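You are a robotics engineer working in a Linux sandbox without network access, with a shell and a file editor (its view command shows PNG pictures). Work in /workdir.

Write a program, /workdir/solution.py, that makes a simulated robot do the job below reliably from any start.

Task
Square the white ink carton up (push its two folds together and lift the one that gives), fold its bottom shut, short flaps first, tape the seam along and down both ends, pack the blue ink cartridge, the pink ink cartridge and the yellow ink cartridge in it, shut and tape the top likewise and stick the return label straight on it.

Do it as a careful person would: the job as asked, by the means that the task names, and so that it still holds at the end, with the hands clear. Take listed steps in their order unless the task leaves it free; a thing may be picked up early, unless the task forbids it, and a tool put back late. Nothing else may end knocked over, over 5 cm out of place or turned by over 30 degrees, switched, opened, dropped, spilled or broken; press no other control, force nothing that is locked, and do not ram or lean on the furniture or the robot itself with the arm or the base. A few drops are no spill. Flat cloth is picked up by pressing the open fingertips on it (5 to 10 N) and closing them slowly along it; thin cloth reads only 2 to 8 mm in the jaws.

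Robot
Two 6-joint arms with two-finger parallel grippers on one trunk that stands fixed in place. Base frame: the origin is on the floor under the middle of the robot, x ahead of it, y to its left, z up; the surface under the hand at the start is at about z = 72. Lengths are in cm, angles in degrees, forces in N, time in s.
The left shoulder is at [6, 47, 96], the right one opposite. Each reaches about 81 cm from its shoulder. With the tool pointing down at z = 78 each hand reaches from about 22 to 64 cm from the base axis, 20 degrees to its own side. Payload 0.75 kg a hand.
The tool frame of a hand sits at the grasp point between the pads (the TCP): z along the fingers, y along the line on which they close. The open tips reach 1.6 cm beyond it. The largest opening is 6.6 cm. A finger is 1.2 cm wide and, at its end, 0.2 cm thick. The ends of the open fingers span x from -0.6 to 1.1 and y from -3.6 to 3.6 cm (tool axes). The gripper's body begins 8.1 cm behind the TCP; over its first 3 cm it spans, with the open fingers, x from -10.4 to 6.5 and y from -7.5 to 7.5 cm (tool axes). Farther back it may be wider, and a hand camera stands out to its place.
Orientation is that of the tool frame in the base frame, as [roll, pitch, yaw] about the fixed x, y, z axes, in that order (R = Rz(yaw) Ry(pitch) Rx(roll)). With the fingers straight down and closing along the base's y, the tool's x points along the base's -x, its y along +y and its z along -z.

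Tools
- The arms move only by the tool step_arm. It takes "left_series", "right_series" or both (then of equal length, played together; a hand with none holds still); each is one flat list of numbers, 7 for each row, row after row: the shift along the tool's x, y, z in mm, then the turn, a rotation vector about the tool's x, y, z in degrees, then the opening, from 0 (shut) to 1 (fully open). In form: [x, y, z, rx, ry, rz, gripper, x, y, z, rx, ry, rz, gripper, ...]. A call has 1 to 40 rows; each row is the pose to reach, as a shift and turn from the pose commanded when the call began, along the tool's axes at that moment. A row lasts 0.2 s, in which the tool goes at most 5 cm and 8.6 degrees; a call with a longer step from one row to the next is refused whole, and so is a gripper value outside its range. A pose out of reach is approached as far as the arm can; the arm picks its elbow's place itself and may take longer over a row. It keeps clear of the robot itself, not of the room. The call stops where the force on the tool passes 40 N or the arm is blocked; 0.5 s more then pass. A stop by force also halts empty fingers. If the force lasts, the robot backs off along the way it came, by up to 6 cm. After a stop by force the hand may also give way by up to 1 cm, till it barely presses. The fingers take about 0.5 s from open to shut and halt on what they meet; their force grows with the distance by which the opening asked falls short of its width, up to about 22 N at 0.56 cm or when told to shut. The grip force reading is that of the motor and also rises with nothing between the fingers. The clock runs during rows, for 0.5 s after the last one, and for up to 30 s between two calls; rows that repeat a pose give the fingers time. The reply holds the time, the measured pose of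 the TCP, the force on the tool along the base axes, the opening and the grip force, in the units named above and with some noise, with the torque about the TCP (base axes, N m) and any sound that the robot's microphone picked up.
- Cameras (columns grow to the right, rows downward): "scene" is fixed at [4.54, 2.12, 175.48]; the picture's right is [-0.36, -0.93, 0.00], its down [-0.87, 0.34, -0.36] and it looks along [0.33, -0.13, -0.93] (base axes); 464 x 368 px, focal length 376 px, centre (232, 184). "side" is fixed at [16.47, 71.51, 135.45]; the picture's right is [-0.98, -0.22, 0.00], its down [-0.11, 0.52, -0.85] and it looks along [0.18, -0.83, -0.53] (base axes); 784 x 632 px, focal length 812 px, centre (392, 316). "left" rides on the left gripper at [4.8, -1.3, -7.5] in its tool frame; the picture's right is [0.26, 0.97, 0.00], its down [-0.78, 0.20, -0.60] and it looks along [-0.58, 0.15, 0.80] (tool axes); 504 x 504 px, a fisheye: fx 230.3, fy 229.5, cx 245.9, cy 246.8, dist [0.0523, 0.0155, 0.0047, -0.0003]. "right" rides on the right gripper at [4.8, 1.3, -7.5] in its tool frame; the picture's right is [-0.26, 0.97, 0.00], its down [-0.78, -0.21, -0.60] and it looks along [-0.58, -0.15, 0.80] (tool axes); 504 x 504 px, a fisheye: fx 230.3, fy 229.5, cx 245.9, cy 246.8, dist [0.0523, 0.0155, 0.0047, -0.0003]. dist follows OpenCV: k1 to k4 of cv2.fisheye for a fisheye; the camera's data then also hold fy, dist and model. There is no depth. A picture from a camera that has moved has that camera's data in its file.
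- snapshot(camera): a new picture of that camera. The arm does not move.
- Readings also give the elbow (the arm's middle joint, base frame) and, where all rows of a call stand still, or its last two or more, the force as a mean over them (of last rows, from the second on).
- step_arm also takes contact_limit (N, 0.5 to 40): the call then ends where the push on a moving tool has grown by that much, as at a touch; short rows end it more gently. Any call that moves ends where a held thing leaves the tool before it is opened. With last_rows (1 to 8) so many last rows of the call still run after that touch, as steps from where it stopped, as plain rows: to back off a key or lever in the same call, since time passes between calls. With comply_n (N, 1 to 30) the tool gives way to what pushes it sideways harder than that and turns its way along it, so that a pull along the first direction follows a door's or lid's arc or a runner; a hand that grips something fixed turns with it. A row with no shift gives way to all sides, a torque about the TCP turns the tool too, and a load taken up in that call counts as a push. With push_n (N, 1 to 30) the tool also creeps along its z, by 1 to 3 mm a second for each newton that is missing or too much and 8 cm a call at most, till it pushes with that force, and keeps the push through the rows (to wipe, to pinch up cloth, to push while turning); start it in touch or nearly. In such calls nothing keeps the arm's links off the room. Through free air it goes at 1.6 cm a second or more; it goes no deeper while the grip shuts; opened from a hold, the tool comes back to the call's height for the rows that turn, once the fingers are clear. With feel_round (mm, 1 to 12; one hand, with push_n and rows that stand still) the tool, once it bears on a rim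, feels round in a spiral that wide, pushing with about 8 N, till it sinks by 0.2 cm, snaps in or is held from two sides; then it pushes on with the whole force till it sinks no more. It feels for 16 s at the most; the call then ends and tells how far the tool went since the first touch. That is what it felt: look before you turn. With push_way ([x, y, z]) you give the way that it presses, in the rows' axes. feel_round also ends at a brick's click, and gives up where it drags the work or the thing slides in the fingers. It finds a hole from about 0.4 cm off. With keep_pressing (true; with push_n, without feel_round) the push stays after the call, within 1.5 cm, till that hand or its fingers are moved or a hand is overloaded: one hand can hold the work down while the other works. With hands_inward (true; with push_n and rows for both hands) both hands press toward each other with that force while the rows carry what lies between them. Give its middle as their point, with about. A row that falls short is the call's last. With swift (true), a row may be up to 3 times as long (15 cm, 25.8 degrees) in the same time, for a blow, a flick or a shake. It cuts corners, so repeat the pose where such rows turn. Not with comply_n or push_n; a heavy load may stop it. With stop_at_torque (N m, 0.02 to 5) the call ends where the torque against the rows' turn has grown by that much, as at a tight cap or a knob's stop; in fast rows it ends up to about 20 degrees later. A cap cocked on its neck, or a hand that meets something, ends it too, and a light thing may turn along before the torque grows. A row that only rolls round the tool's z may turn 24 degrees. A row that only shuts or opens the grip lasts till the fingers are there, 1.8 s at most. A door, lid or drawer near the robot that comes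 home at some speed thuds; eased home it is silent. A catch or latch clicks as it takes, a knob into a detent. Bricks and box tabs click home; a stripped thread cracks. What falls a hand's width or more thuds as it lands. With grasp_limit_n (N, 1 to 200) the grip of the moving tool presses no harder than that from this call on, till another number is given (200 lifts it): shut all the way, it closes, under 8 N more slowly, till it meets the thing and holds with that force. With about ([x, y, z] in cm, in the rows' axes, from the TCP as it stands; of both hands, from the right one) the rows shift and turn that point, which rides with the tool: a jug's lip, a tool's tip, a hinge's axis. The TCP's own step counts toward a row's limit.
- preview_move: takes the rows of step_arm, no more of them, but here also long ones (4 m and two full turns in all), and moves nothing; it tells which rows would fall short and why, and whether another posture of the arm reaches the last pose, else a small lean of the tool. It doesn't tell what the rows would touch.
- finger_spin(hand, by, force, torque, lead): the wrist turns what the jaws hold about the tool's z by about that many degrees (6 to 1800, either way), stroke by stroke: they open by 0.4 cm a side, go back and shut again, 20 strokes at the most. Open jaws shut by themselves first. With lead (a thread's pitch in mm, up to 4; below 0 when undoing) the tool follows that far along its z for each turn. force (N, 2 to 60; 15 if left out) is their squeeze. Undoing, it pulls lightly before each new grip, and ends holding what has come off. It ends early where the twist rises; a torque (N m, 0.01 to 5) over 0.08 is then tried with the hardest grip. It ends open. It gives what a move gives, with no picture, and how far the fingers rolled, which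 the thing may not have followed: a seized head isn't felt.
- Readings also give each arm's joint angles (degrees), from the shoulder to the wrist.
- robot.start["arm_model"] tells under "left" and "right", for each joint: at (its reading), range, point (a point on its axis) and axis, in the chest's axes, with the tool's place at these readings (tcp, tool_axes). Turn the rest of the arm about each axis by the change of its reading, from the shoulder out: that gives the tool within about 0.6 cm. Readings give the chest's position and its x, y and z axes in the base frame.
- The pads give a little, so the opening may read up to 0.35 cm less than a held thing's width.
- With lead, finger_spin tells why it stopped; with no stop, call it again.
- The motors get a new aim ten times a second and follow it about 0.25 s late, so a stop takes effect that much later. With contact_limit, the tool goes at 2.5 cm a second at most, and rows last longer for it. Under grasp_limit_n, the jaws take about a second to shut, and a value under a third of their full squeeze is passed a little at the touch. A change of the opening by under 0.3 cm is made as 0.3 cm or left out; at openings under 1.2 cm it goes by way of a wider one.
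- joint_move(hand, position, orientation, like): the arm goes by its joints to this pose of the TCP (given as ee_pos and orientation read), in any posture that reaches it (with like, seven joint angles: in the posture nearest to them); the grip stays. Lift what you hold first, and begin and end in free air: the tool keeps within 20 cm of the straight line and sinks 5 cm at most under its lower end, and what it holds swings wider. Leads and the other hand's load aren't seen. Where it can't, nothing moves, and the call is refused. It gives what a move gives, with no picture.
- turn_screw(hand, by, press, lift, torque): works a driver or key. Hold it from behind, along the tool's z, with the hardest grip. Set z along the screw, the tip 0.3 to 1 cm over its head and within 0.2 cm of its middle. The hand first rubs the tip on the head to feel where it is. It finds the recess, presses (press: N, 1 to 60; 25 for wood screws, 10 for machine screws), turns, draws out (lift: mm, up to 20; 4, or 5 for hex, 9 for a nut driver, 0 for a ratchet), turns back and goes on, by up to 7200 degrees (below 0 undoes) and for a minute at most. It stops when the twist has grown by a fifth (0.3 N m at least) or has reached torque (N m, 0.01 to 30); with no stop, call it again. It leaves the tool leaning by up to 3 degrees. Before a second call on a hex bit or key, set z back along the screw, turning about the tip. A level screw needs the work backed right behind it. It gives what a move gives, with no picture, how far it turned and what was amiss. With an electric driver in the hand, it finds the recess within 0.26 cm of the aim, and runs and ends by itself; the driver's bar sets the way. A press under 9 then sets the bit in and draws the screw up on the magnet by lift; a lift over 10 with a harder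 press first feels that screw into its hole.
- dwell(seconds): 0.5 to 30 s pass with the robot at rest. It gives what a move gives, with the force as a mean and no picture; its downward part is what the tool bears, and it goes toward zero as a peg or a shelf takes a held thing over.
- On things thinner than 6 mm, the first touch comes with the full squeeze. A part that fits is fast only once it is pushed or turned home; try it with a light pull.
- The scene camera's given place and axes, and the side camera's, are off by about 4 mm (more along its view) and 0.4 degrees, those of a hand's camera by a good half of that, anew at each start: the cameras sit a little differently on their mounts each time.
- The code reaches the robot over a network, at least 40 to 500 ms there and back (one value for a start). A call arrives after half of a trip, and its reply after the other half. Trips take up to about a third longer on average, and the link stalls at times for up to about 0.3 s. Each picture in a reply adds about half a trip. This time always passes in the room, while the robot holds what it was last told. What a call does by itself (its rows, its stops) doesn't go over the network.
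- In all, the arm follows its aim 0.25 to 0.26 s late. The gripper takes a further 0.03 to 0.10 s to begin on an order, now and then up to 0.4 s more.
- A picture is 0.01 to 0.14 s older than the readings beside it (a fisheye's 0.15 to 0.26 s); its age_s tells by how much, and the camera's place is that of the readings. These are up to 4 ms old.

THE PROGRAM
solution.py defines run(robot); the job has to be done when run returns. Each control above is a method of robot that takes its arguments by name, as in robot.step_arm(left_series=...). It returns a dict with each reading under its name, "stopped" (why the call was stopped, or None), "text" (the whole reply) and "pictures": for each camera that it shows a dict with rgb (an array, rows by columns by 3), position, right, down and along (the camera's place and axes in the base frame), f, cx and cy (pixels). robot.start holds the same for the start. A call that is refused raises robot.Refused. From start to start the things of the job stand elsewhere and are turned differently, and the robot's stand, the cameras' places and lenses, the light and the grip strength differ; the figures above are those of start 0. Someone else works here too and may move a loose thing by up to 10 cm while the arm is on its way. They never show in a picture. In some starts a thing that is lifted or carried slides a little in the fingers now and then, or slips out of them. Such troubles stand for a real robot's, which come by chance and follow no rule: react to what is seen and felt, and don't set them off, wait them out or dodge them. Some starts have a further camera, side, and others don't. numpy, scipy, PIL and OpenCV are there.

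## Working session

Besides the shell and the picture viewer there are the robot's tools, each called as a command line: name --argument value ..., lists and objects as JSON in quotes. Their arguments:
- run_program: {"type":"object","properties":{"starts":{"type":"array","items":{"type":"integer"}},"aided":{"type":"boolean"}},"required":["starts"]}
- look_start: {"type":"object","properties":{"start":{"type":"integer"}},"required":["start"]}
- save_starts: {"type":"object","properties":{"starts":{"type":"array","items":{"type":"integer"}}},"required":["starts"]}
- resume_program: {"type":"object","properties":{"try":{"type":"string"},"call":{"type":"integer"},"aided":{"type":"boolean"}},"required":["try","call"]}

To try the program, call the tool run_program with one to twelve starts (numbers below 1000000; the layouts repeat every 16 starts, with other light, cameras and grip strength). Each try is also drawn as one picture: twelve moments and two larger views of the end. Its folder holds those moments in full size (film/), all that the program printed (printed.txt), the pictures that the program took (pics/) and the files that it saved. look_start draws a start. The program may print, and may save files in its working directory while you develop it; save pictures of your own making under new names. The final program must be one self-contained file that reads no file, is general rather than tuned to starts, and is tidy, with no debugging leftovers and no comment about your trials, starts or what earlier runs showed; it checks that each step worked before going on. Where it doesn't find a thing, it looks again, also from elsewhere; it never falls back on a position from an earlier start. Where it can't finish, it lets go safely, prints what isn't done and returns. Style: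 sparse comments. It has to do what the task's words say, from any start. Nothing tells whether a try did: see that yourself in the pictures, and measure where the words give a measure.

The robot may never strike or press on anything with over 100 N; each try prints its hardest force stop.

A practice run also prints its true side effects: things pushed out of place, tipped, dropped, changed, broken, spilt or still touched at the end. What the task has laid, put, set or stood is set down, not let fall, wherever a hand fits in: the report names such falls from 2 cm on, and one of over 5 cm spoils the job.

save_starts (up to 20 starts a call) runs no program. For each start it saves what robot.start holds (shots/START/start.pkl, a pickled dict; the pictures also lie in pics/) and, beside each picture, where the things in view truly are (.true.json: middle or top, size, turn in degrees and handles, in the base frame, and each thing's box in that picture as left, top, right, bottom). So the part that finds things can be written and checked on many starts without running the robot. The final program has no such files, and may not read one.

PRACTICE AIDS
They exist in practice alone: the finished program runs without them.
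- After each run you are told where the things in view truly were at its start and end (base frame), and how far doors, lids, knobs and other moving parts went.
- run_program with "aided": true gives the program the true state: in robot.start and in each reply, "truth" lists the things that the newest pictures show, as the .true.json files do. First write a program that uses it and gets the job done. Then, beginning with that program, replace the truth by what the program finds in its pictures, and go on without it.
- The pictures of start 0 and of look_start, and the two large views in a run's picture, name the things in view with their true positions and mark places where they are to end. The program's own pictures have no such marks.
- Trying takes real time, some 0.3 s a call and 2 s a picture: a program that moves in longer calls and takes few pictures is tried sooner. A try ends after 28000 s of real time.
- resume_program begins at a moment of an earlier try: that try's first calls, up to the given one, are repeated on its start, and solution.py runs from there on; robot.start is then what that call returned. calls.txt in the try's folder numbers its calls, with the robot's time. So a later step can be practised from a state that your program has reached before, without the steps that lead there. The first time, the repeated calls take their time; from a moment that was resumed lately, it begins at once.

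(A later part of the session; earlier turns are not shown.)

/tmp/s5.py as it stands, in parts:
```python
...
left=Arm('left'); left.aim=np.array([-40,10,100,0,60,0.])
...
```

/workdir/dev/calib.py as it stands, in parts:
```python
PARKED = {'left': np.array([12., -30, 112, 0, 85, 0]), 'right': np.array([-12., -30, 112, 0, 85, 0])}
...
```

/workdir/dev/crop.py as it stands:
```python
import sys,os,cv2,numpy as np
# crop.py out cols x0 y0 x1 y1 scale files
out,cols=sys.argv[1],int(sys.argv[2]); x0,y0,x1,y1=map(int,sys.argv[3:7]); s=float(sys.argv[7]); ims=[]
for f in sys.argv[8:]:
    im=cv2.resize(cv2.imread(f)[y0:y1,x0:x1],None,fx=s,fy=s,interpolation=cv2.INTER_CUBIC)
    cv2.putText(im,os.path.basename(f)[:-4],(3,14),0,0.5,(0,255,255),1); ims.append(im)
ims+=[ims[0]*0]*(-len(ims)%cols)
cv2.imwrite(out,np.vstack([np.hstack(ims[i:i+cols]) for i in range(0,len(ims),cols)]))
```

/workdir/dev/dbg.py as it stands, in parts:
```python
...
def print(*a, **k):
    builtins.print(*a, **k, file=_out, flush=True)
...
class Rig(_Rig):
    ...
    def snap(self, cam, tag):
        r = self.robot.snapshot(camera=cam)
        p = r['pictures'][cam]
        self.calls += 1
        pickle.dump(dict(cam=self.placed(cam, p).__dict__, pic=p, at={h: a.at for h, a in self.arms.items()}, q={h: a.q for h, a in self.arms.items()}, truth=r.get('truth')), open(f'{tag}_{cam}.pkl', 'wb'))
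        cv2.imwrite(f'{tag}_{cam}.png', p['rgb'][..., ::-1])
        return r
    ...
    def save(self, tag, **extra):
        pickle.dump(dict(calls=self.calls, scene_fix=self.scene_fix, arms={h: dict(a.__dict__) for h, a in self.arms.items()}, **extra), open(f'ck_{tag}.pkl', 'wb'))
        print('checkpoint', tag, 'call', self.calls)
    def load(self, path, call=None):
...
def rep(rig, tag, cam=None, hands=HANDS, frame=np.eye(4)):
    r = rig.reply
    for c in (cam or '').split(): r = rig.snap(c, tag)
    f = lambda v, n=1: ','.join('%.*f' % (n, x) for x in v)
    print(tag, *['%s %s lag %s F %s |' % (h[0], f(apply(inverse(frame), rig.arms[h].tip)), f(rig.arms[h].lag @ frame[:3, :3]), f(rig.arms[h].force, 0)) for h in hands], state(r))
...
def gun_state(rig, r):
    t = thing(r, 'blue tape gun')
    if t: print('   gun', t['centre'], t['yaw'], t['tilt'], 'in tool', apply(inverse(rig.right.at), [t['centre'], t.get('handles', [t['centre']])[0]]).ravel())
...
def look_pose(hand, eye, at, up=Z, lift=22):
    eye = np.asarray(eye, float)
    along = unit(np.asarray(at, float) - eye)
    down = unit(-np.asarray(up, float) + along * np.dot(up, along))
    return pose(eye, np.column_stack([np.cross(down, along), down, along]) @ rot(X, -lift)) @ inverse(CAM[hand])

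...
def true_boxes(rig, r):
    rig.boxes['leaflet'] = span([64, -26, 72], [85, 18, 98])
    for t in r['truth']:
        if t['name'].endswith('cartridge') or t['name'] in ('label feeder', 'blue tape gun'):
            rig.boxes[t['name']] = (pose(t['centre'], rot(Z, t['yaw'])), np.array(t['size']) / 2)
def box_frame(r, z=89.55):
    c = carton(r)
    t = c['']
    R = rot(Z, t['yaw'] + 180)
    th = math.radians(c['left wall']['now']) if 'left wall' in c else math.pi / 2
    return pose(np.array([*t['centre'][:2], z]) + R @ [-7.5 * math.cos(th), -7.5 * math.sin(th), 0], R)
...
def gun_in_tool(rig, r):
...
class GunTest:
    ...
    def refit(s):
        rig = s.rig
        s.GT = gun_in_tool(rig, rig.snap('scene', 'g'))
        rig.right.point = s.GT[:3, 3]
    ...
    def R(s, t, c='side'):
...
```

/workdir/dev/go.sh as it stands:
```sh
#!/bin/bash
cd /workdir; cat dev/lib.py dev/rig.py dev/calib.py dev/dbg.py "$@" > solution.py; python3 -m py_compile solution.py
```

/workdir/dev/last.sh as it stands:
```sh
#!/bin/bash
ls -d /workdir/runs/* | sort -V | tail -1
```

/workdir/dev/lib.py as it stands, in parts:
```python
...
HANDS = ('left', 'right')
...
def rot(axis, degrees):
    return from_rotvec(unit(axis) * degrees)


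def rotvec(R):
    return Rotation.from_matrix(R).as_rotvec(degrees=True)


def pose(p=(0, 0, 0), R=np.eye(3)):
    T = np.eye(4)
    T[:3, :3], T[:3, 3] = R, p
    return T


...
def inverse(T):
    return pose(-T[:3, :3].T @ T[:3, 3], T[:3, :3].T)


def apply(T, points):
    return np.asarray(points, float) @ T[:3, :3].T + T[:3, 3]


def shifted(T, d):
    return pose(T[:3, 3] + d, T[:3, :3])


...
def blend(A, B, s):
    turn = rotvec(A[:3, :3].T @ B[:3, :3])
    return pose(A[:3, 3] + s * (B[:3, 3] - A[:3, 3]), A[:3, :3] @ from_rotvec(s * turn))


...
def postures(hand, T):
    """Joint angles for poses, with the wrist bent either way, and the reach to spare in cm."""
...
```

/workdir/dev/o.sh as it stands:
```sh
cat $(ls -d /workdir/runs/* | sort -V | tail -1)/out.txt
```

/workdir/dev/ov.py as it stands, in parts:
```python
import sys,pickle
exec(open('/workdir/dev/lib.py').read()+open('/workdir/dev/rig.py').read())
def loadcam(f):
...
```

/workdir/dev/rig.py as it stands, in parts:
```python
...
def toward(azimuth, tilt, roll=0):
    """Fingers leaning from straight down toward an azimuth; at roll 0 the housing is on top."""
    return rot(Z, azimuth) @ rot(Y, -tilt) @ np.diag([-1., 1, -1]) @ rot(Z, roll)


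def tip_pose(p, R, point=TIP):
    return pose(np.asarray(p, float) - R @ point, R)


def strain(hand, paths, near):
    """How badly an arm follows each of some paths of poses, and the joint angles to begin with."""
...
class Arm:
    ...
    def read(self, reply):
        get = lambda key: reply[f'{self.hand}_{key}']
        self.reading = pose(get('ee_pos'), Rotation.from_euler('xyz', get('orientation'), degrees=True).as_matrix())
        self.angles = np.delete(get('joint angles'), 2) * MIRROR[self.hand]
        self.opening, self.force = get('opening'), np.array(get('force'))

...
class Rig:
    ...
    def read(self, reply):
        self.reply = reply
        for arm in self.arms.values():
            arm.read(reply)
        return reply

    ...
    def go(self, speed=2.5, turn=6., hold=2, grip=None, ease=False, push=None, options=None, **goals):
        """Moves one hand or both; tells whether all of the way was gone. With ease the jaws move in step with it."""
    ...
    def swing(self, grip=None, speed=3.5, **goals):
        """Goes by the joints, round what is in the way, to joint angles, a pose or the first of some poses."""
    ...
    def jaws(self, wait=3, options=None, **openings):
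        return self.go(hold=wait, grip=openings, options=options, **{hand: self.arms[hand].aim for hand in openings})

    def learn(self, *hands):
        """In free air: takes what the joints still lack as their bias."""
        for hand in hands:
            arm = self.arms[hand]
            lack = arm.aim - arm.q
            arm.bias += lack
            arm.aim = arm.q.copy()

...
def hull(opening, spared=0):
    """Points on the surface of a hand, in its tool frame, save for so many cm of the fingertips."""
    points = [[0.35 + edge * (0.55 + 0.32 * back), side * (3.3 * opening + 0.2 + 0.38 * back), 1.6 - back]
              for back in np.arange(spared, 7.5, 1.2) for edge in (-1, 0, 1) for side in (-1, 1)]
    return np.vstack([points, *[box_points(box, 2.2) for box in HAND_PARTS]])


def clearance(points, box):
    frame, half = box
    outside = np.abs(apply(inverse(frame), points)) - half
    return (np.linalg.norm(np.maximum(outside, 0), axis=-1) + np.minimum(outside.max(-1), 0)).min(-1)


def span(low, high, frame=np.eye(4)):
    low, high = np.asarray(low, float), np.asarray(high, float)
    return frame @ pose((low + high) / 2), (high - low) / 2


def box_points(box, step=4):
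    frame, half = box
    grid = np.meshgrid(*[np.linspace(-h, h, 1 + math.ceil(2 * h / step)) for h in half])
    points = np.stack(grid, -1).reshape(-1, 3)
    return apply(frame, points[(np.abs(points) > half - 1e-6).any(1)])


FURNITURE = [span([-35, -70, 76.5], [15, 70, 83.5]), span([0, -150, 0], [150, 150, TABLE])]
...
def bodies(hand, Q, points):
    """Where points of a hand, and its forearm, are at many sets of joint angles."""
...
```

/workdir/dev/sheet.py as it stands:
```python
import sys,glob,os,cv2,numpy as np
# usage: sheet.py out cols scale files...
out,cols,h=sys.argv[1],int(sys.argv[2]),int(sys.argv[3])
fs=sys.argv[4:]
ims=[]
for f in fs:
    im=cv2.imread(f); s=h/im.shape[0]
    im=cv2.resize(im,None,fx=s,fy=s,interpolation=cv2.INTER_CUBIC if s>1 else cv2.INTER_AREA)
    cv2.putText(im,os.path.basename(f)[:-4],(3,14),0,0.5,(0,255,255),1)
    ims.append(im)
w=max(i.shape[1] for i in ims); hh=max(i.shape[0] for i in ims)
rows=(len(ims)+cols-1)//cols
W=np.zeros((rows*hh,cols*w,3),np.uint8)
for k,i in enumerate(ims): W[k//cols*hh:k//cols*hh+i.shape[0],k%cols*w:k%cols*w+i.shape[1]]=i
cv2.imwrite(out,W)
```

View /workdir/v/a.png

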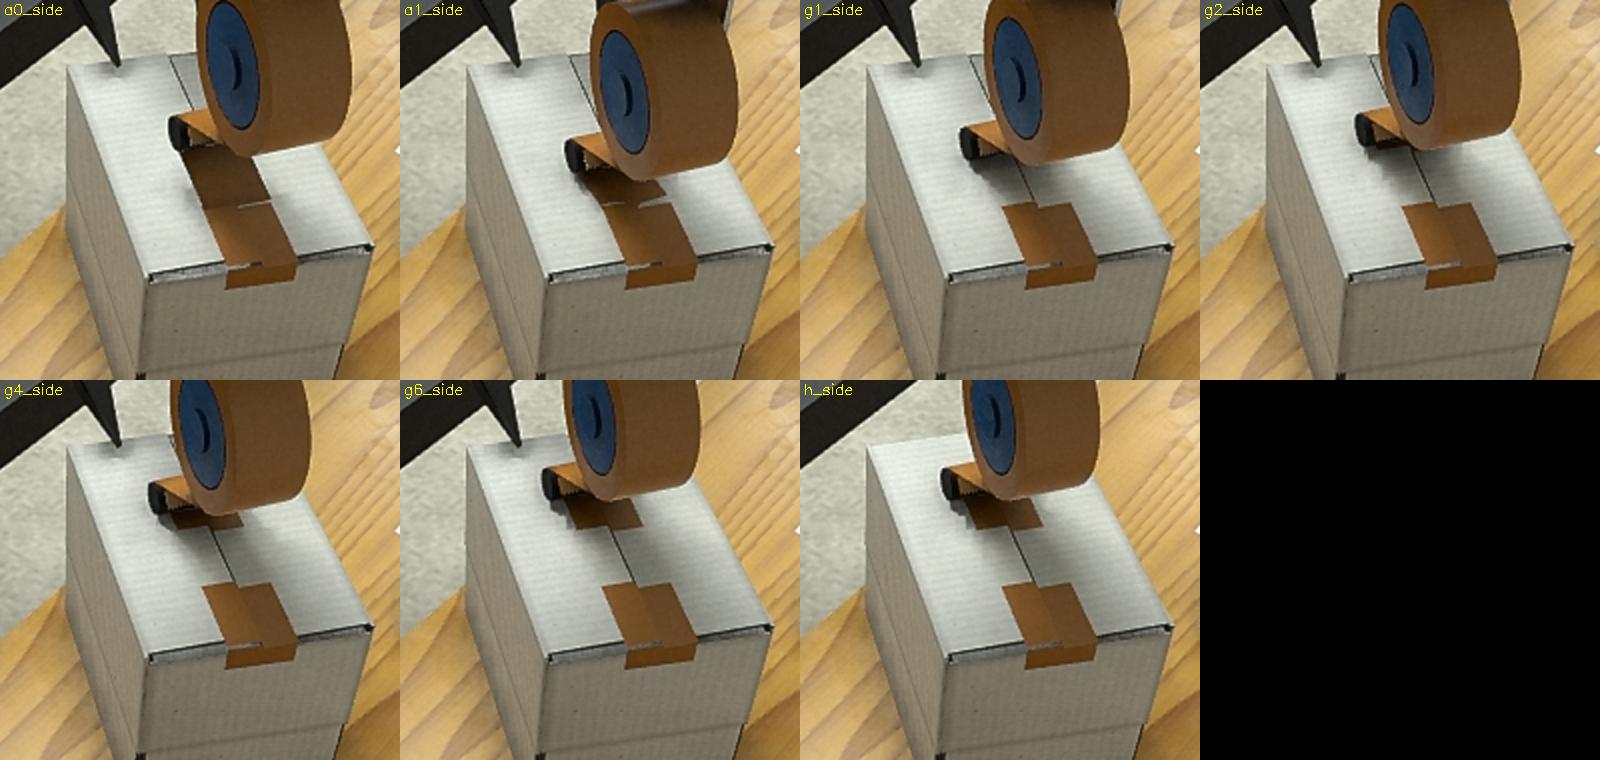

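```bash
cd /workdir; cat runs/044_start11/out.txt | cut -c1-220; cat > /tmp/s6.py <<'E'
exec(open('/workdir/dev/lib.py').read()+open('/workdir/dev/rig.py').read())
np.set_printoptions(precision=1,suppress=True,linewidth=200)
def gunpose(p, psi, lam):
    t = rot(Z, psi) @ X
    l = math.radians(lam)
    u = -(math.cos(l) * Z + math.sin(l) * t); v = -(math.cos(l) * t - math.sin(l) * Z)
    return pose(p, np.column_stack([u, v, np.cross(u, v)]))
GT=pose([15.9,3.2,10.4],np.array([[.79,0,.613],[0,-1,0],[.613,0,-.79]]))
for top in (90.1,82.7):
  for l0,l1 in ((-10,58),(-25,62),(-25,70)):
    way=[(-14,-4,l0),(-12.4,-4,l0),(-12.4,0,l0),(-11,1.2,l0),(-5,1.2,0),(0,1.2,10),(5,1.2,30),(11,1.2,45),(12.4,0,l1),(12.4,-5,l1),(13,-5,l1-20)]
    local=np.array([gunpose([x,0,z],0,l)@inverse(GT) for x,z,l in way])
    res=[]
    for psi in range(90,181,10):
        grid=[(x,y) for x in range(30,52,2) for y in range(-20,10,2)]
        Cs=np.array([pose([x,y,top],rot(Z,psi)) for x,y in grid])
        paths=Cs[:,None]@local
        c,q=strain('right',paths,np.array([40,20,70,0,40,0.]))
        pts=hull(.3)@paths[...,:3,:3].swapaxes(-1,-2)+paths[...,None,:3,3]
        room=np.min([clearance(pts,b) for b in FURNITURE],0).min(-1)
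        c=c+np.maximum(0,2-room)
        k=np.argsort(c)
        ok=[grid[i] for i in k if c[i]<.7]
        print(top,l0,l1,psi,'best',grid[k[0]],round(c[k[0]],2),len(ok),np.min(ok,0) if ok else '',np.max(ok,0) if ok else '')
E
python3 /tmp/s6.py
```

```text
left (-90, 8, 1) 1.1070715482132054
right (-90, 8, -2) 0.6435765795261924
in l 8.9,0.7,-1.6 lag -0.1,0.3,-1.1 F -1,2,15 | r -8.8,2.0,-3.0 lag -0.0,0.0,0.3 F 2,2,2 |  C=[31.2, 2.2, 84.6]/-126/90 fb=13 lb=108 lt=-1 LW=87 rb=120
  !! 180 ['stopped in row 7 (right hand): the held thing left the tool; the commanded pose is now the measured one']
closed l 10.9,0.6,-1.5 lag 0.0,0.0,0.0 F 1,0,2 | r -10.4,2.0,-3.1 lag 0.1,-0.0,0.1 F 2,2,3 |  C=[31.5, 2.6, 84.6]/-128/90 fb=13 ft=-1 lb=136 lt=-1 LW=88 rb=164
1.04 1.85
up l 10.1,1.1,9.6 lag 0.2,-0.1,0.4 F -3,4,-3 | r -10.1,2.1,10.0 lag -0.2,-0.1,-0.0 F 2,2,1 |  C=[31.3, 2.2, 84.6]/-128/90 fb=3 lb=84 lt=-1 LW=88 rb=93
left orientation (-30, 30, 150) 0.51
right orientation (105, 45, 90) 0.58
a-10 l -0.1,8.5,4.8 lag 0.1,0.1,0.1 F 1,-2,0 | r -0.1,-8.7,5.0 lag 0.1,0.2,-0.1 F 2,1,-1 |  C=[31.3, 2.2, 84.6]/-128/90 bt=1 fb=3 lb=84 LW=88 rb=92
a15 l -0.4,6.6,4.8 lag 0.4,-0.2,0.1 F -4,-1,3 | r -0.2,-7.7,5.2 lag 0.2,1.4,-0.3 F 9,-1,2 |  C=[31.3, 2.1, 84.7]/-129/90 bb=11 bt=2 fb=16 lb=84 LW=89 rb=92
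a30 l -0.5,5.3,4.4 lag 0.5,-0.2,0.1 F -5,3,2 | r -0.1,-6.7,5.0 lag 0.1,1.6,-0.6 F 8,-3,3 |  C=[31.2, 2.1, 84.6]/-129/90 bb=22 bt=2 fb=31 lb=85 LW=90 rb=92
a45 l -0.5,4.1,3.6 lag 0.5,-0.1,0.0 F -4,1,2 | r -0.1,-5.4,4.3 lag 0.1,1.4,-0.6 F 5,-3,2 |  C=[31.2, 2.1, 84.6]/-129/90 bb=38 bt=2 fb=45 lb=86 LW=90 rb=92
a60 l -0.6,3.3,2.8 lag 0.6,-0.1,-0.1 F -5,4,2 | r -0.0,-4.3,3.2 lag 0.0,1.2,-0.5 F 6,-2,3 |  C=[31.2, 2.0, 84.6]/-129/90 bb=55 bt=2 fb=56 lb=87 LW=90 rb=92
a75 l -0.5,2.7,2.0 lag 0.5,-0.1,-0.5 F -4,2,4 | r 0.0,-3.7,2.1 lag -0.0,1.1,-0.6 F 5,-3,4 |  C=[31.2, 2.0, 84.6]/-129/90 bb=69 bt=2 fb=69 lb=88 LW=90 rb=92
a90 l -0.5,2.3,0.8 lag 0.5,0.0,-0.6 F -3,0,4 | r 0.1,-3.2,0.8 lag -0.1,0.8,-0.6 F 5,-1,2 |  C=[31.2, 2.1, 84.6]/-129/90 bb=84 bt=2 fb=85 ft=1 lb=89 LW=90 rb=92
a97 l -0.5,2.2,0.4 lag 0.5,0.1,-0.8 F -5,5,3 | r 0.1,-3.1,0.3 lag -0.1,0.7,-0.7 F 2,-0,3 |  C=[31.2, 2.1, 84.6]/-129/90 bb=90 bt=2 fb=90 ft=1 lb=90 LW=90 rb=92
up l -0.2,3.2,12.2 lag 0.2,0.0,0.1 F -2,5,-4 | r -0.3,-3.3,12.4 lag 0.3,0.2,-0.1 F -5,-3,-3 |  C=[31.1, 2.3, 84.6]/-129/90 bb=52 bt=1 fb=52 ft=2 lb=88 LW=88 rb=92
checkpoint long call 207
90.1 -10 58 90 best (30, -20) 28.29 0  
90.1 -10 58 100 best (30, -20) 16.81 0  
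90.1 -10 58 110 best (36, -20) 1.01 0  
90.1 -10 58 120 best (40, -20) 0.24 22 [ 30 -20] [ 50 -18]
90.1 -10 58 130 best (50, -16) 0.15 55 [ 30 -20] [ 50 -12]
90.1 -10 58 140 best (44, -10) 0.14 94 [ 30 -20] [50 -4]
90.1 -10 58 150 best (38, -2) 0.13 99 [ 30 -20] [48  2]
90.1 -10 58 160 best (30, 2) 0.12 80 [ 30 -20] [42  6]
90.1 -10 58 170 best (30, -4) 0.16 44 [ 30 -20] [38  4]
90.1 -10 58 180 best (30, -18) 0.26 17 [ 30 -20] [34 -6]
90.1 -25 62 90 best (30, -20) 31.82 0  
90.1 -25 62 100 best (30, -20) 20.3 0  
90.1 -25 62 110 best (34, -20) 2.32 0  
90.1 -25 62 120 best (42, -20) 0.38 19 [ 30 -20] [ 50 -18]
90.1 -25 62 130 best (48, -18) 0.19 52 [ 30 -20] [ 50 -12]
90.1 -25 62 140 best (42, -10) 0.17 70 [ 30 -20] [46 -6]
90.1 -25 62 150 best (36, -4) 0.17 68 [ 30 -20] [42  0]
90.1 -25 62 160 best (30, -2) 0.17 42 [ 30 -20] [36  4]
90.1 -25 62 170 best (30, -16) 0.22 13 [ 30 -20] [32 -6]
90.1 -25 62 180 best (30, -20) 0.68 1 [ 30 -20] [ 30 -20]
90.1 -25 70 90 best (30, -20) 38.02 0  
90.1 -25 70 100 best (30, -20) 26.38 0  
90.1 -25 70 110 best (34, -20) 11.12 0  
90.1 -25 70 120 best (40, -20) 0.63 7 [ 34 -20] [ 46 -20]
90.1 -25 70 130 best (46, -20) 0.2 41 [ 30 -20] [ 50 -14]
90.1 -25 70 140 best (42, -14) 0.18 60 [ 30 -20] [46 -8]
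90.1 -25 70 150 best (36, -8) 0.17 63 [ 30 -20] [42 -2]
90.1 -25 70 160 best (30, -4) 0.17 41 [ 30 -20] [36  2]
90.1 -25 70 170 best (30, -16) 0.22 13 [ 30 -20] [32 -6]
90.1 -25 70 180 best (30, -20) 0.68 1 [ 30 -20] [ 30 -20]
82.7 -10 58 90 best (30, -20) 27.76 0  
82.7 -10 58 100 best (30, -20) 17.03 0  
82.7 -10 58 110 best (36, -20) 1.63 0  
82.7 -10 58 120 best (50, -20) 0.85 0  
82.7 -10 58 130 best (36, -20) 0.61 6 [ 34 -20] [ 50 -18]
82.7 -10 58 140 best (50, -20) 0.43 30 [ 30 -20] [50 -6]
82.7 -10 58 150 best (40, -20) 0.4 48 [ 34 -20] [46  2]
82.7 -10 58 160 best (32, -20) 0.23 58 [ 30 -20] [40  6]
82.7 -10 58 170 best (30, 0) 0.41 15 [ 30 -16] [32  4]
82.7 -10 58 180 best (30, -6) 1.36 0  
82.7 -25 62 90 best (30, -20) 31.67 0  
82.7 -25 62 100 best (30, -20) 20.04 0  
82.7 -25 62 110 best (36, -20) 2.36 0  
82.7 -25 62 120 best (50, -20) 0.99 0  
82.7 -25 62 130 best (50, -20) 0.8 0  
82.7 -25 62 140 best (48, -8) 1.27 0  
82.7 -25 62 150 best (40, -20) 1.86 0  
82.7 -25 62 160 best (32, -20) 1.64 0  
82.7 -25 62 170 best (30, -14) 2.08 0  
82.7 -25 62 180 best (30, -20) 3.01 0  
82.7 -25 70 90 best (30, -20) 39.64 0  
82.7 -25 70 100 best (32, -20) 28.16 0  
82.7 -25 70 110 best (36, -20) 14.17 0  
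82.7 -25 70 120 best (48, -20) 1.36 0  
82.7 -25 70 130 best (50, -20) 1.03 0  
82.7 -25 70 140 best (50, -20) 1.76 0  
82.7 -25 70 150 best (40, -20) 4.9 0  
82.7 -25 70 160 best (32, -20) 4.68 0  
82.7 -25 70 170 best (30, -14) 5.12 0  
82.7 -25 70 180 best (30, -20) 5.99 0  
```

```bash
cd /workdir; d=runs/046_start11; ls $d/film; tail -18 $d/calls.txt; python3 dev/crop.py v/a.png 3 100 60 400 330 2 $d/clamp_scene.png $d/carried_scene.png $d/s1_scene.png; grep -A12 '^#21[1-4]' $d/replies.txt | grep -E '^#|joint angles|stopped|reach'
```

```text
00_325s.png
01_347s.png
02_367s.png
03_367s.png
04_389s.png
05_390s.png
06_400s.png
07_409s.png
08_411s.png
09_411s.png
10_431s.png
11_431s.png
206 389.1 s step_arm
207 389.4 s snapshot
208 389.7 s snapshot
209 397.0 s step_arm
210 399.7 s step_arm
211 399.9 s snapshot
212 408.4 s step_arm
213 408.6 s snapshot
214 410.7 s step_arm
215 410.9 s snapshot
216 417.0 s step_arm
217 419.3 s step_arm
218 421.9 s step_arm
219 424.2 s step_arm
220 430.3 s step_arm
221 430.6 s snapshot
222 430.9 s snapshot
223 431.2 s snapshot
#212
left_joint angles: [69.9, 20.3, 0.0, 104.3, -37.3, 32.6, 61.5]
#214
left_joint angles: [72.5, 15.7, 0.0, 111.8, -43.6, 31.4, 69.2]
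```

View /workdir/v/a.png

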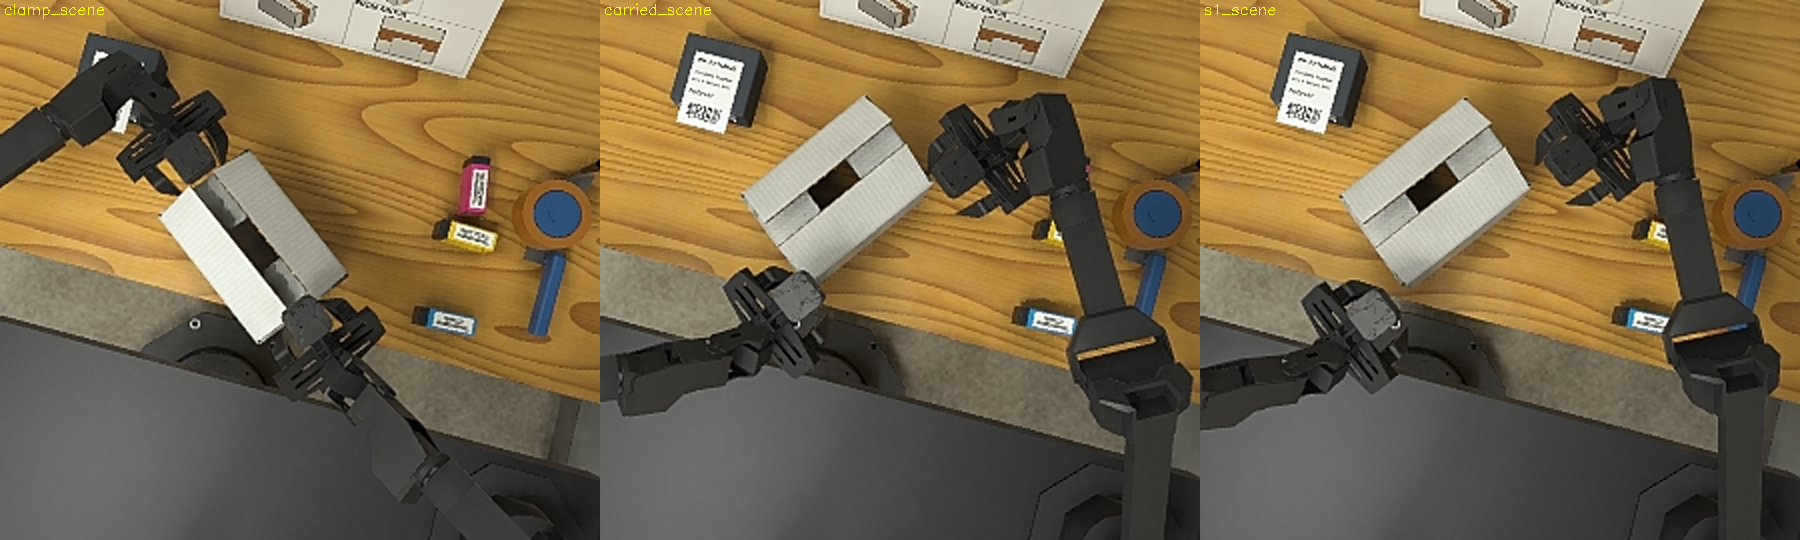

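```bash
cd /workdir; cat > dev/e31.py <<'E'
def run(robot):
    rig = Rig(robot)
    rig.load('044_start11/ck_long.pkl')
    r = rig.snap('scene', 's0')
    true_boxes(rig, r)
    C = box_frame(r, 89.9)
    D = pose([42, -8, 89.9], rot(Z, 142))
    rig.boxes['carton'] = span([-11.5, -8, -18], [11.5, 8, 5], C)
    W = {'left': np.eye(4), 'right': pose(R=rot(Z, 180))}
    hands = lambda C, out, tilt=22: {h: C @ W[h] @ tip_pose([11.6 + out, 0, -4], toward(180, tilt)) for h in HANDS}
    way = [blend(C, D, s) for s in np.linspace(0, 1, 7)]
    for h in HANDS: print(strain(h, np.array([hands(w, 0)[h] for w in way]), rig.arms[h].aim))
    rig.swing(**{h: [hands(C, 3)[h]] + [hands(w, 0)[h] for w in way] for h in HANDS}, grip={'left': 1, 'right': 1})
    rig.learn(*HANDS)
    rig.go(**hands(C, -.7), speed=.8)
    for k, w in enumerate(way):
        rig.go(**hands(w, -.7), speed=1.2, turn=3, hold=1)
        rep(rig, 'c%d' % k, 'scene', frame=w)
        B = inverse(w) @ box_frame(rig.snap('scene', 'x'), 89.9)
        print('   off', B[:3, 3], rotvec(B[:3, :3]), rig.left.q, rig.right.q)
    rig.go(**hands(D, 3))
    C = box_frame(rig.snap('scene', 's1'), 89.9); print(C)
    rig.boxes['carton'] = span([-11.5, -8, -18], [11.5, 8, 5], C)
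    G = pose([65.15, -52.9, 74.9], rot(Z, -2))
    HOLD = inverse(pose([15.9, 3.4, 10.1], np.array([[.79, 0, .613], [0, -1, 0], [.613, 0, -.79]])))
    options = [(yaw, less) for yaw in range(-6, 7, 2) for less in (0, 4, 8)]
    Ts = [pose(apply(G @ HOLD, [0, 0, 0]), rot(Z, yaw) @ (G @ HOLD)[:3, :3] @ rot(Y, -less)) for yaw, less in options]
    cost = strain('right', np.array([[shifted(T, Z * z) for z in (12, 6, 0)] for T in Ts]), rig.right.aim)[0] + [abs(y) / 10 + l / 20 for y, l in options]
    k = cost.argmin(); T = Ts[k]
    print(options[k], cost.round(1), postures('right', T), T)
    rig.swing(right=[shifted(T, Z * 12), T], left=PARKED['left'], grip={'right': .7})
    rig.go(right=shifted(T, Z * 4)); rig.learn('right')
    rig.go(right=T, speed=1)
    rep(rig, 'at', 'right side')
    rig.jaws(right=0, wait=3)
    rig.go(right=shifted(T, Z * 14), speed=1)
    print(rig.right.opening, rig.right.q, rig.right.lag)
    r = rig.snap('scene', 'g'); gun_state(rig, r); print(gun_in_tool(rig, r)); rig.snap('side', 'g'); rig.snap('right', 'g')
    rig.save('gun', C=C)
E
dev/go.sh dev/e31.py
```

```text
(no output)
```

resume_program --try "044_start11" --call 207 --aided true

```text
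start 11: the program ran to its end; ended at 443 s after 36 calls; force stops 0; side effects: ink gun is still touched; picture: runs/050_start11/film.png
truly, at the start (base frame, cm): blue ink cartridge middle [34.3, -34.0, 74.6], turned 3.0 degrees; white ink carton inside top [43.3, 0.0, 79.8], turned -90.0 degrees; pink ink cartridge middle [56.4, -33.7, 74.6], turned -82.0 degrees; yellow ink cartridge middle [47.7, -34.0, 74.6], turned 2.0 degrees; return label middle [55.3, 25.5, 79.5], turned -90.0 degrees; white ink carton left bottom flap middle [39.3, 3.5, 72.8], turned to 0.0 degrees (shut 90.0, open 0.0); white ink carton front bottom flap middle [38.9, 0.0, 72.2], turned to 0.0 degrees (shut 90.0, open 0.0); white ink carton left wall middle [47.8, 3.5, 72.8], turned to 2.0 degrees (shut 90.0, open 0.0); white ink carton right bottom flap middle [39.3, -18.5, 72.4], turned to -0.0 degrees (shut 90.0, open 0.0); white ink carton back bottom flap middle [38.9, -15.0, 73.1], turned to 0.0 degrees (shut 90.0, open 0.0); white ink carton left top flap middle [56.3, 3.5, 72.8], turned to 0.0 degrees (shut 90.0, open 0.0); white ink carton right wall middle [47.8, -18.5, 72.4], turned to 2.0 degrees (shut 90.0, open 0.0); white ink carton back wall middle [47.8, -15.0, 73.1], turned to 178.0 degrees (shut 90.0, open 0.0); white ink carton front top flap middle [56.7, 0.0, 72.2], turned to 0.0 degrees (shut 90.0, open 0.0); blue tape gun middle [51.2, -47.3, 74.9], turned -2.0 degrees; label feeder middle [57.9, 25.5, 75.7], turned -90.0 degrees
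truly, at the end (base frame, cm): white ink carton middle [35.4, -16.9, 84.6], turned -36.0 degrees; blue ink cartridge middle [34.3, -34.0, 74.6], turned 3.0 degrees; white ink carton inside top [39.9, -10.7, 89.1], turned -36.0 degrees; pink ink cartridge middle [56.4, -33.7, 74.6], turned -82.0 degrees; yellow ink cartridge middle [48.2, -34.0, 74.6], turned -1.0 degrees; return label middle [55.3, 25.5, 79.5], turned -90.0 degrees; blue tape gun middle [51.1, -47.5, 86.4], turned -7.0 degrees; white ink carton right wall middle [49.1, -17.4, 84.6], turned to 88.4 degrees (shut 90.0, open 0.0); white ink carton right top flap middle [49.1, -17.4, 76.2], turned to 0.4 degrees (shut 90.0, open 0.0); white ink carton right bottom flap middle [46.1, -15.1, 89.2], turned to 92.3 degrees (shut 90.0, open 0.0); white ink carton front top flap middle [35.4, -16.9, 75.8], turned to 1.1 degrees (shut 90.0, open 0.0); white ink carton front bottom flap middle [37.1, -14.5, 92.1], turned to 51.2 degrees (shut 90.0, open 0.0); white ink carton back bottom flap middle [43.0, -7.2, 92.1], turned to 52.0 degrees (shut 90.0, open 0.0); white ink carton left bottom flap middle [34.1, -6.6, 89.4], turned to 88.3 degrees (shut 90.0, open 0.0); white ink carton back wall middle [44.8, -4.7, 84.6], turned to 91.6 degrees (shut 90.0, open 0.0)
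truly, parts that move: white ink carton left bottom flap turns from 90 (shut) to 0 (open) degrees: 0 at the start, 0 to 88.3 on the way, 88.3 at the end; white ink carton front bottom flap turns from 90 (shut) to 0 (open) degrees: 0 at the start, 0 to 51.6 on the way, 51.2 at the end; white ink carton left wall turns from 90 (shut) to 0 (open) degrees: 2 at the start, 2 to 88.6 on the way, 88.4 at the end; white ink carton right bottom flap turns from 90 (shut) to 0 (open) degrees: -0 at the start, -0 to 92.5 on the way, 92.3 at the end; white ink carton back bottom flap turns from 90 (shut) to 0 (open) degrees: 0 at the start, 0 to 52.2 on the way, 52 at the end; white ink carton left top flap turns from 90 (shut) to 0 (open) degrees: 0 at the start, -0.6 to 0 on the way, -0.6 at the end; white ink carton right wall turns from 90 (shut) to 0 (open) degrees: 2 at the start, 2 to 88.6 on the way, 88.4 at the end; white ink carton back wall turns from 90 (shut) to 0 (open) degrees: 178 at the start, 91.4 to 178 on the way, 91.6 at the end
```

```bash
cd /workdir; dev/o.sh; d=$(dev/last.sh); python3 dev/sheet.py v/a.png 4 380 $d/c[0246]_scene.png $d/at_right.png $d/at_side.png $d/g_right.png $d/g_side.png
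```

```text
(np.float64(0.3950115345729606), array([-38.77,  46.34,  55.93, -22.46,  78.72,  94.86]))
(np.float64(0.9989482037358152), array([ 57.64,  10.13, 117.84,  -4.93,  30.25,  10.42]))
c0 l 12.4,-0.2,-3.9 lag -1.5,0.2,-0.1 F -1,9,-1 | r -11.5,0.0,-4.4 lag 0.6,-0.0,0.4 F -4,-4,0 |  C=[31.2, 2.3, 84.6]/-127/90 bb=52 fb=51 ft=1 lb=88 lt=-1 LW=89 rb=92
   off [ 0.34 -0.08  0.  ] [0. 0. 2.] [-38.27  46.42  55.36 -21.45  78.79  94.26] [ 57.44  11.12 116.99  -4.2   31.26   9.17]
c1 l 12.4,-0.4,-4.4 lag -1.5,0.4,0.4 F 1,9,-1 | r -11.6,0.0,-4.4 lag 0.7,-0.0,0.4 F -3,-7,-1 |  C=[29.3, 0.6, 84.6]/-112/90 bb=52 bt=1 fb=51 lb=88 lt=-1 LW=89 rb=92
   off [0.4 1.8 0. ] [0.   0.   1.83] [-39.07  38.32  71.16 -22.05  66.19  82.56] [ 47.24  11.72 116.19  13.1   33.16 -28.93]
c2 l 12.2,-0.8,-4.6 lag -1.3,0.8,0.6 F 5,7,-1 | r -11.8,-0.1,-4.3 lag 0.9,0.1,0.3 F -3,-9,-1 |  C=[28.5, -2.6, 84.6]/-97/90 bb=52 bt=1 fb=51 lb=88 lt=-1 LW=89 rb=92
   off [0.28 2.69 0.  ] [0.   0.   1.67] [-41.67  32.52  81.96 -20.95  55.69  66.96] [ 38.24  15.32 110.39  22.7   41.06 -58.73]
c3 l 11.9,-0.7,-4.8 lag -1.0,0.7,0.8 F -1,9,-2 | r -12.1,-0.1,-4.3 lag 1.2,0.1,0.3 F -3,-10,-2 |  C=[29.3, -6.4, 84.7]/-82/90 bb=52 bt=1 fb=51 lb=88 lt=-1 LW=89 rb=92
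   off [0.04 2.66 0.  ] [0.  0.  1.5] [-46.17  28.52  89.46 -16.75  46.79  47.16] [ 31.74  21.82 100.09  25.1   51.66 -79.03]
c4 l 11.6,-0.5,-4.8 lag -0.7,0.5,0.8 F -2,7,-0 | r -12.5,-0.1,-4.1 lag 1.6,0.1,0.1 F -2,-13,-2 |  C=[30.7, -10.3, 84.7]/-67/90 bb=52 fb=51 lb=88 lt=-1 LW=88 rb=92
   off [-0.31  2.91  0.  ] [0.   0.   1.33] [-52.17  27.02  92.06  -7.85  41.79  21.26] [ 28.14  30.22  85.29  23.6   63.96 -93.63]
c5 l 11.3,-0.1,-4.6 lag -0.4,0.1,0.6 F -5,8,-2 | r -12.7,0.2,-4.1 lag 1.8,-0.2,0.1 F 2,-9,-1 |  C=[32.7, -14.0, 84.7]/-52/90 bb=52 fb=51 lb=88 lt=-1 LW=88 rb=92
   off [-0.53  3.39  0.  ] [0.   0.   1.17] [-58.77  28.42  89.16   3.95  42.39  -7.64] [  26.64   40.22   67.29   21.5    76.86 -105.43]
c6 l 11.3,0.3,-4.4 lag -0.4,-0.3,0.4 F -7,9,-2 | r -12.7,0.5,-4.1 lag 1.8,-0.5,0.1 F -0,-8,-1 |  C=[35.5, -17.1, 84.6]/-37/90 bb=52 fb=51 lb=88 lt=-1 LW=88 rb=92
   off [-0.56  3.67  0.  ] [0. 0. 1.] [-64.47  32.72  81.46  13.25  47.99 -33.34] [  26.74   54.22   40.89   19.6    93.66 -114.73]
[[ -0.81  -0.59   0.    39.98]
 [  0.59  -0.81   0.   -10.96]
 [  0.     0.     1.    89.9 ]
 [  0.     0.     0.     1.  ]]
(-6, 4) [ 3.6  3.   3.3  5.1  4.4  3.5  6.7 26.2  6.1  7.2 27.   7.2  5.7  5.2  4.6  4.2  3.4  3.4  3.1  3.1  3.3] (array([[  -0.58,   31.62,  131.48, -165.92,   17.18,   -7.3 ],
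       [  -0.58,   31.62,  131.48,   14.08,  -17.18,  172.7 ]]), np.float64(30.40422308982056)) [[  0.82  -0.14   0.55  46.53]
 [ -0.12  -0.99  -0.08 -48.85]
 [  0.56   0.    -0.83  73.13]
 [  0.     0.     0.     1.  ]]
at l 29.6,52.4,107.5 lag 0.2,-0.3,0.5 F 1,-1,1 | r 48.2,-49.0,72.8 lag -0.5,-0.0,-0.8 F -5,-1,13 |  C=[35.4, -16.9, 84.6]/-36/90 fb=51 ft=1 rb=92
2.18 [  -1.06    6.02  131.29  -15.5    11.96 -159.53] [ 0.9  -0.01  1.07]
   gun [51.0, -47.5, 86.4] -7.0 11 in tool [ 4.51 -2.02  2.4  -2.43 -0.24 -3.79]
[[ 0.75 -0.    0.67 14.79]
 [-0.   -1.    0.    3.02]
 [ 0.67 -0.   -0.75 11.57]
 [ 0.    0.    0.    1.  ]]
checkpoint gun call 243
```

View /workdir/v/a.png

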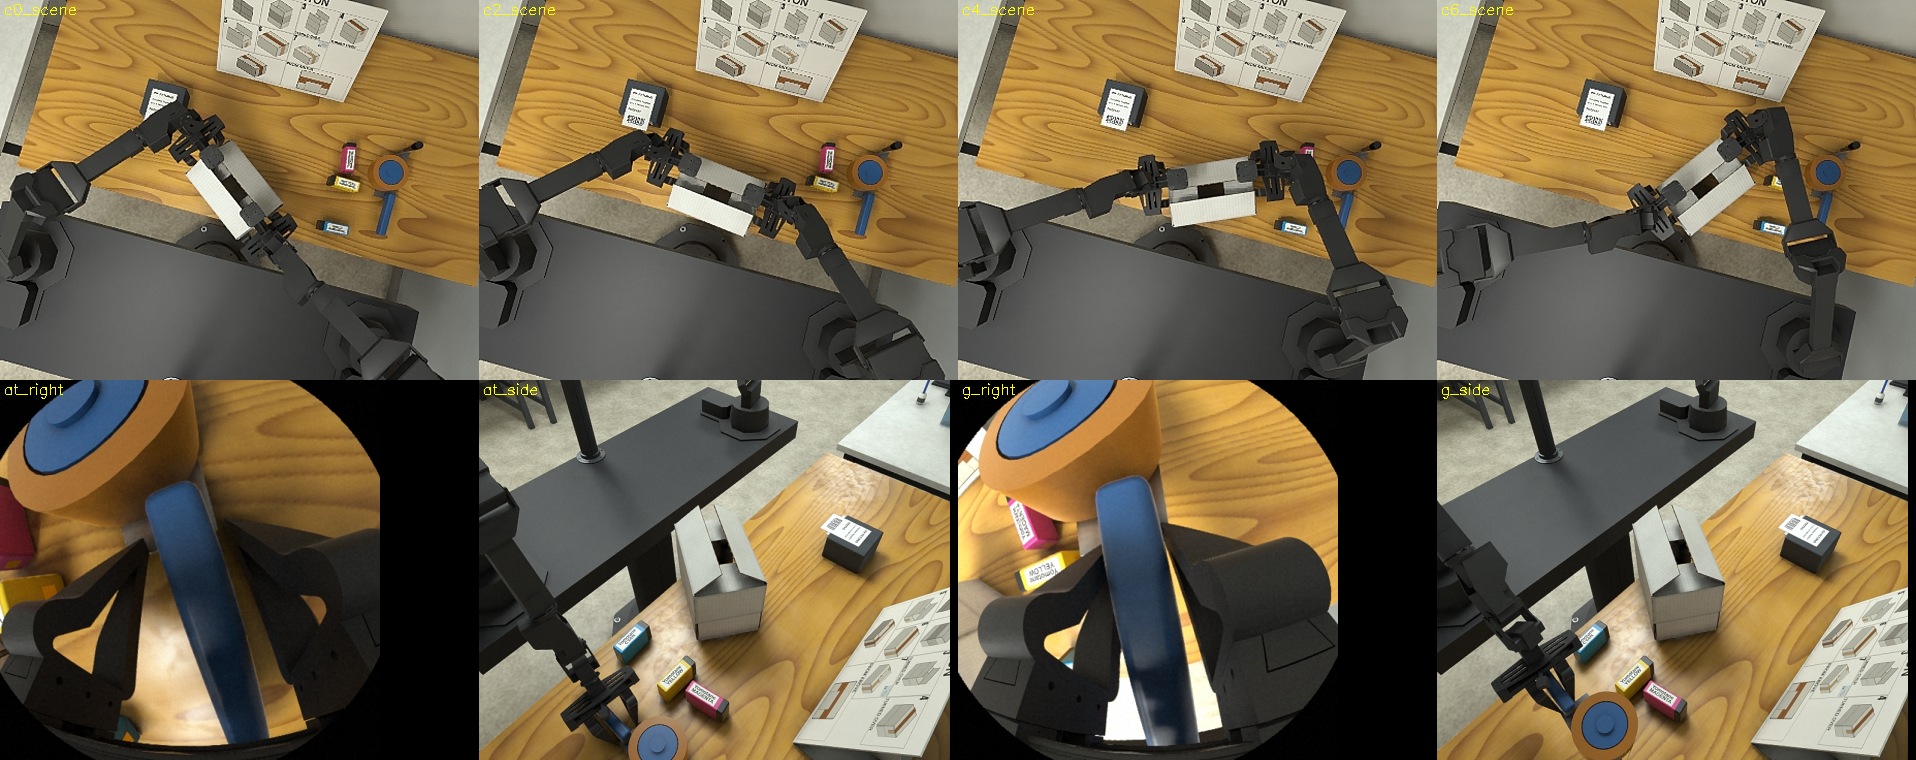

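```bash
cd /workdir; cat > /tmp/s7.py <<'E'
exec(open('/workdir/dev/lib.py').read()+open('/workdir/dev/rig.py').read())
np.set_printoptions(precision=1,suppress=True,linewidth=200)
def gunpose(p, psi, lam):
    t = rot(Z, psi) @ X
    l = math.radians(lam)
    u = -(math.cos(l) * Z + math.sin(l) * t); v = -(math.cos(l) * t - math.sin(l) * Z)
    return pose(p, np.column_stack([u, v, np.cross(u, v)]))
GT=pose([14.8,3.2,11.5],np.array([[.745,0,.667],[0,-1,0],[.667,0,-.745]]))
way=[(-14,-4,-15),(-12.4,-4,-15),(-12.4,0,-15),(-11,1.2,-15),(-5,1.2,0),(0,1.2,10),(5,1.2,30),(11,1.2,45),(12.4,0,60),(12.4,-5,60),(13,-5,35)]
local=np.array([gunpose([x,0,z],0,l)@inverse(GT) for x,z,l in way])
ORI = [(a, t, r) for a in range(-150, -20, 10) for t in (20, 30, 40, 50, 60,70) for r in range(-180, 180, 15)]
RS = np.array([tip_pose([0, 0, 0], toward(*o)) for o in ORI])
for top in (90.1,82.7):
  for cx,cy,psi in ((40,-11,144),(42,-8,142),(40,-5,145),(38,-2,150),(38,-5,150),(41,-5,150),(36,0,155)):
    C=pose([cx,cy,top],rot(Z,psi))
    c,q=strain('right',C@local,np.array([40,20,70,0,40,0.]))
    Q=postures('right',C@local)[0][0]
    out='%s %s right %.2f pitch %s spare %.1f'%(top,(cx,cy,psi),c,Q[:,4].min().round(),postures('right',C@local)[1].min())
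    for x in (-3,2,7):
        T=pose(apply(C,[x,-5.6,0]))@RS
        cost,q=strain('left',T[:,None],np.array([-50,20,70,0,40,0.]))
        P=bodies('left',q,hull(0,1.2))
        room=np.min([clearance(P,b) for b in (span([-20,-3,0],[35,20,40],C),span([-11,-7.5,-20],[11,7.5,-.3],C))],0)
        cost=cost+np.maximum(0,1.5-room)*1
        k=cost.argmin(); out+=' | %s %.2f %.1f'%(ORI[k],cost[k],room[k])
    print(out)
E
python3 /tmp/s7.py
```

```text
90.1 (40, -11, 144) right 0.15 pitch 36.0 spare 8.1 | (-80, 50, -90) 1.19 0.6 | (-80, 40, -90) 0.79 0.8 | (-90, 40, -90) 0.79 0.8
90.1 (42, -8, 142) right 0.17 pitch 38.0 spare 6.5 | (-80, 50, -90) 1.16 0.6 | (-90, 40, -90) 0.80 0.8 | (-90, 40, -90) 0.80 0.8
90.1 (40, -5, 145) right 0.25 pitch 39.0 spare 5.8 | (-80, 40, -90) 0.80 0.8 | (-90, 40, -90) 0.80 0.8 | (-120, 30, -120) 0.80 0.8
90.1 (38, -2, 150) right 0.29 pitch 39.0 spare 4.6 | (-90, 30, -105) 0.76 0.9 | (-90, 30, -105) 0.76 0.9 | (-90, 30, -105) 0.76 0.9
90.1 (38, -5, 150) right 0.15 pitch 38.0 spare 5.6 | (-90, 30, -105) 0.80 0.9 | (-90, 30, -105) 0.76 0.9 | (-90, 30, -105) 0.76 0.9
90.1 (41, -5, 150) right 0.36 pitch 39.0 spare 3.1 | (-80, 40, -90) 0.80 0.8 | (-90, 30, -105) 0.76 0.9 | (-90, 30, -105) 0.76 0.9
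90.1 (36, 0, 155) right 0.36 pitch 40.0 spare 3.2 | (-110, 30, -120) 0.80 0.8 | (-110, 30, -120) 0.80 0.8 | (-130, 30, -180) 0.80 0.9
82.7 (40, -11, 144) right 0.39 pitch 22.0 spare 11.1 | (-80, 40, -90) 1.33 0.8 | (-80, 40, -90) 0.92 0.8 | (-90, 40, -90) 0.81 0.8
82.7 (42, -8, 142) right 0.44 pitch 25.0 spare 8.2 | (-80, 50, -90) 1.39 0.6 | (-90, 40, -90) 0.97 0.8 | (-100, 40, -90) 0.80 0.8
82.7 (40, -5, 145) right 0.49 pitch 26.0 spare 7.1 | (-80, 40, -90) 0.95 0.8 | (-90, 40, -90) 0.80 0.8 | (-120, 30, -120) 0.79 0.8
82.7 (38, -2, 150) right 0.48 pitch 26.0 spare 7.2 | (-90, 40, -90) 0.81 0.8 | (-90, 30, -105) 0.76 0.9 | (-90, 30, -105) 0.77 0.9
82.7 (38, -5, 150) right 0.37 pitch 24.0 spare 8.5 | (-80, 40, -90) 0.84 0.8 | (-90, 30, -105) 0.76 0.9 | (-90, 30, -105) 0.77 0.9
82.7 (41, -5, 150) right 0.30 pitch 25.0 spare 5.8 | (-80, 40, -90) 0.96 0.8 | (-90, 30, -105) 0.77 0.9 | (-90, 30, -105) 0.76 0.9
82.7 (36, 0, 155) right 0.42 pitch 26.0 spare 5.9 | (-100, 30, -120) 0.80 0.8 | (-110, 30, -120) 0.80 0.8 | (-110, 30, -120) 0.80 0.8
```

```bash
cd /workdir; cat > dev/e32.py <<'E'
def run(robot):
    rig = Rig(robot)
    rig.load('050_start11/ck_gun.pkl')
    r = rig.snap('scene', 's0')
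    true_boxes(rig, r); del rig.boxes['blue tape gun']
    C = box_frame(r, 90.1)
    g = GunTest(rig, C); P, R = g.P, g.R
    rig.boxes['carton'] = span([-11.5, -8, -18], [11.5, 8, 5], C)
    rig.right.load, rig.right.load_at = 5, apply(g.GT, [-12, 5, 0])
    rig.right.cargo = apply(g.GT, box_points(span([-16, -1.2, -2.9], [1.2, 11.5, 2.9]), 3))
    L = lambda x, z: C @ tip_pose([x, 0, z], toward(180, 40))
    t = C[:3, 0]
    rig.swing(left=[L(5, 9), L(5, 0)], grip={'left': 1})
    rig.learn('left')
    rig.go(left=L(5, 0), speed=1)
    rig.go(left=L(5, 0), push={'left': -14 * Z})
    rig.swing(right=[P(-16, 3, -15), P(-12.4, -4.5, -15), P(0, 1.2, 0), P(12, 1.2, 55)], speed=2.5)
    rig.go(right=P(-15, -3.5, -15), speed=1); rig.learn('right')
    g.refit()
    R('pre')
    for x in np.arange(-12.6, -9, .35):
        rig.go(right=P(x, -3.5, -15), speed=.5, hold=1)
        R('x%.1f' % x, '')
        if 'rip' in rig.reply['text']: break
    R('stuck')
    slop = x + 12.5 + .3
    rig.go(right=P(-12.5 + slop, -.2, -15), speed=.5, hold=1)
    R('up')
    for a in (30, 60, 90):
        n = np.array([-math.cos(math.radians(a)), math.sin(math.radians(a))])
        x, z = np.array([-11.15, 0]) + 1.35 * n
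        rig.go(right=P(x + slop * math.cos(math.radians(a)) + .5 * a / 90, z, -15 + a / 9), push={'right': -7 * Z * n[1]}, speed=.4, hold=1)
        R('c%d' % a)
    rig.go(right=P(-3, 1.35, 5), speed=.6, hold=1)
    R('along')
    rig.save('along', C=C)
    N = lambda z: pose(apply(C, [4, -5.6, z])) @ tip_pose([0, 0, 0], toward(-90, 40, -90))
    rig.go(left=L(6, 4), push={'left': 0 * Z})
    rig.go(left=N(3), grip={'left': 0})
    rig.go(left=N(0), speed=1)
    rig.go(left=N(0), push={'left': -14 * Z})
    R('pin')
    rig.go(right=P(4, 1.35, 25), speed=.7, hold=1)
    R('mid')
    rig.go(right=P(11.1, 1.35, 45), speed=.7, hold=1)
    R('end')
    rig.save('end', C=C)
    for a in (30, 60, 90):
        n = np.array([math.sin(math.radians(a)), math.cos(math.radians(a))])
        x, z = np.array([11.15, 0]) + 1.35 * n
        rig.go(right=P(x, z, 45 + a / 5), push={'right': -8 * (n[0] * t + n[1] * Z)}, speed=.4, hold=1)
        R('d%d' % a, 'scene')
    for z in (-2.5, -5):
        rig.go(right=P(12.5, z, 63), speed=.5, hold=1)
        R('z%d' % z, 'scene')
    rig.save('down', C=C)
    for lam in (52, 44, 36, 28):
        rig.go(right=P(12.5, -5, lam), speed=1, hold=1)
        R('l%d' % lam, 'scene')
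        if 'snap' in rig.reply['text']: break
    rig.go(right=P(15, -5, 40), push={'right': 0 * Z}, speed=.6)
    rig.go(right=P(16, 6, 40))
    rig.go(right=P(0, 14, 0, 12), left=N(6), push={'left': 0 * Z})
    R('done', 'side scene')
    rig.swing(left=look_pose('left', apply(C, [24, -6, 10]), apply(C, [11, 0, -3])))
    rig.snap('left', 'look')
    rig.save('done', C=C)
E
dev/go.sh dev/e32.py
```

```text
(no output)
```

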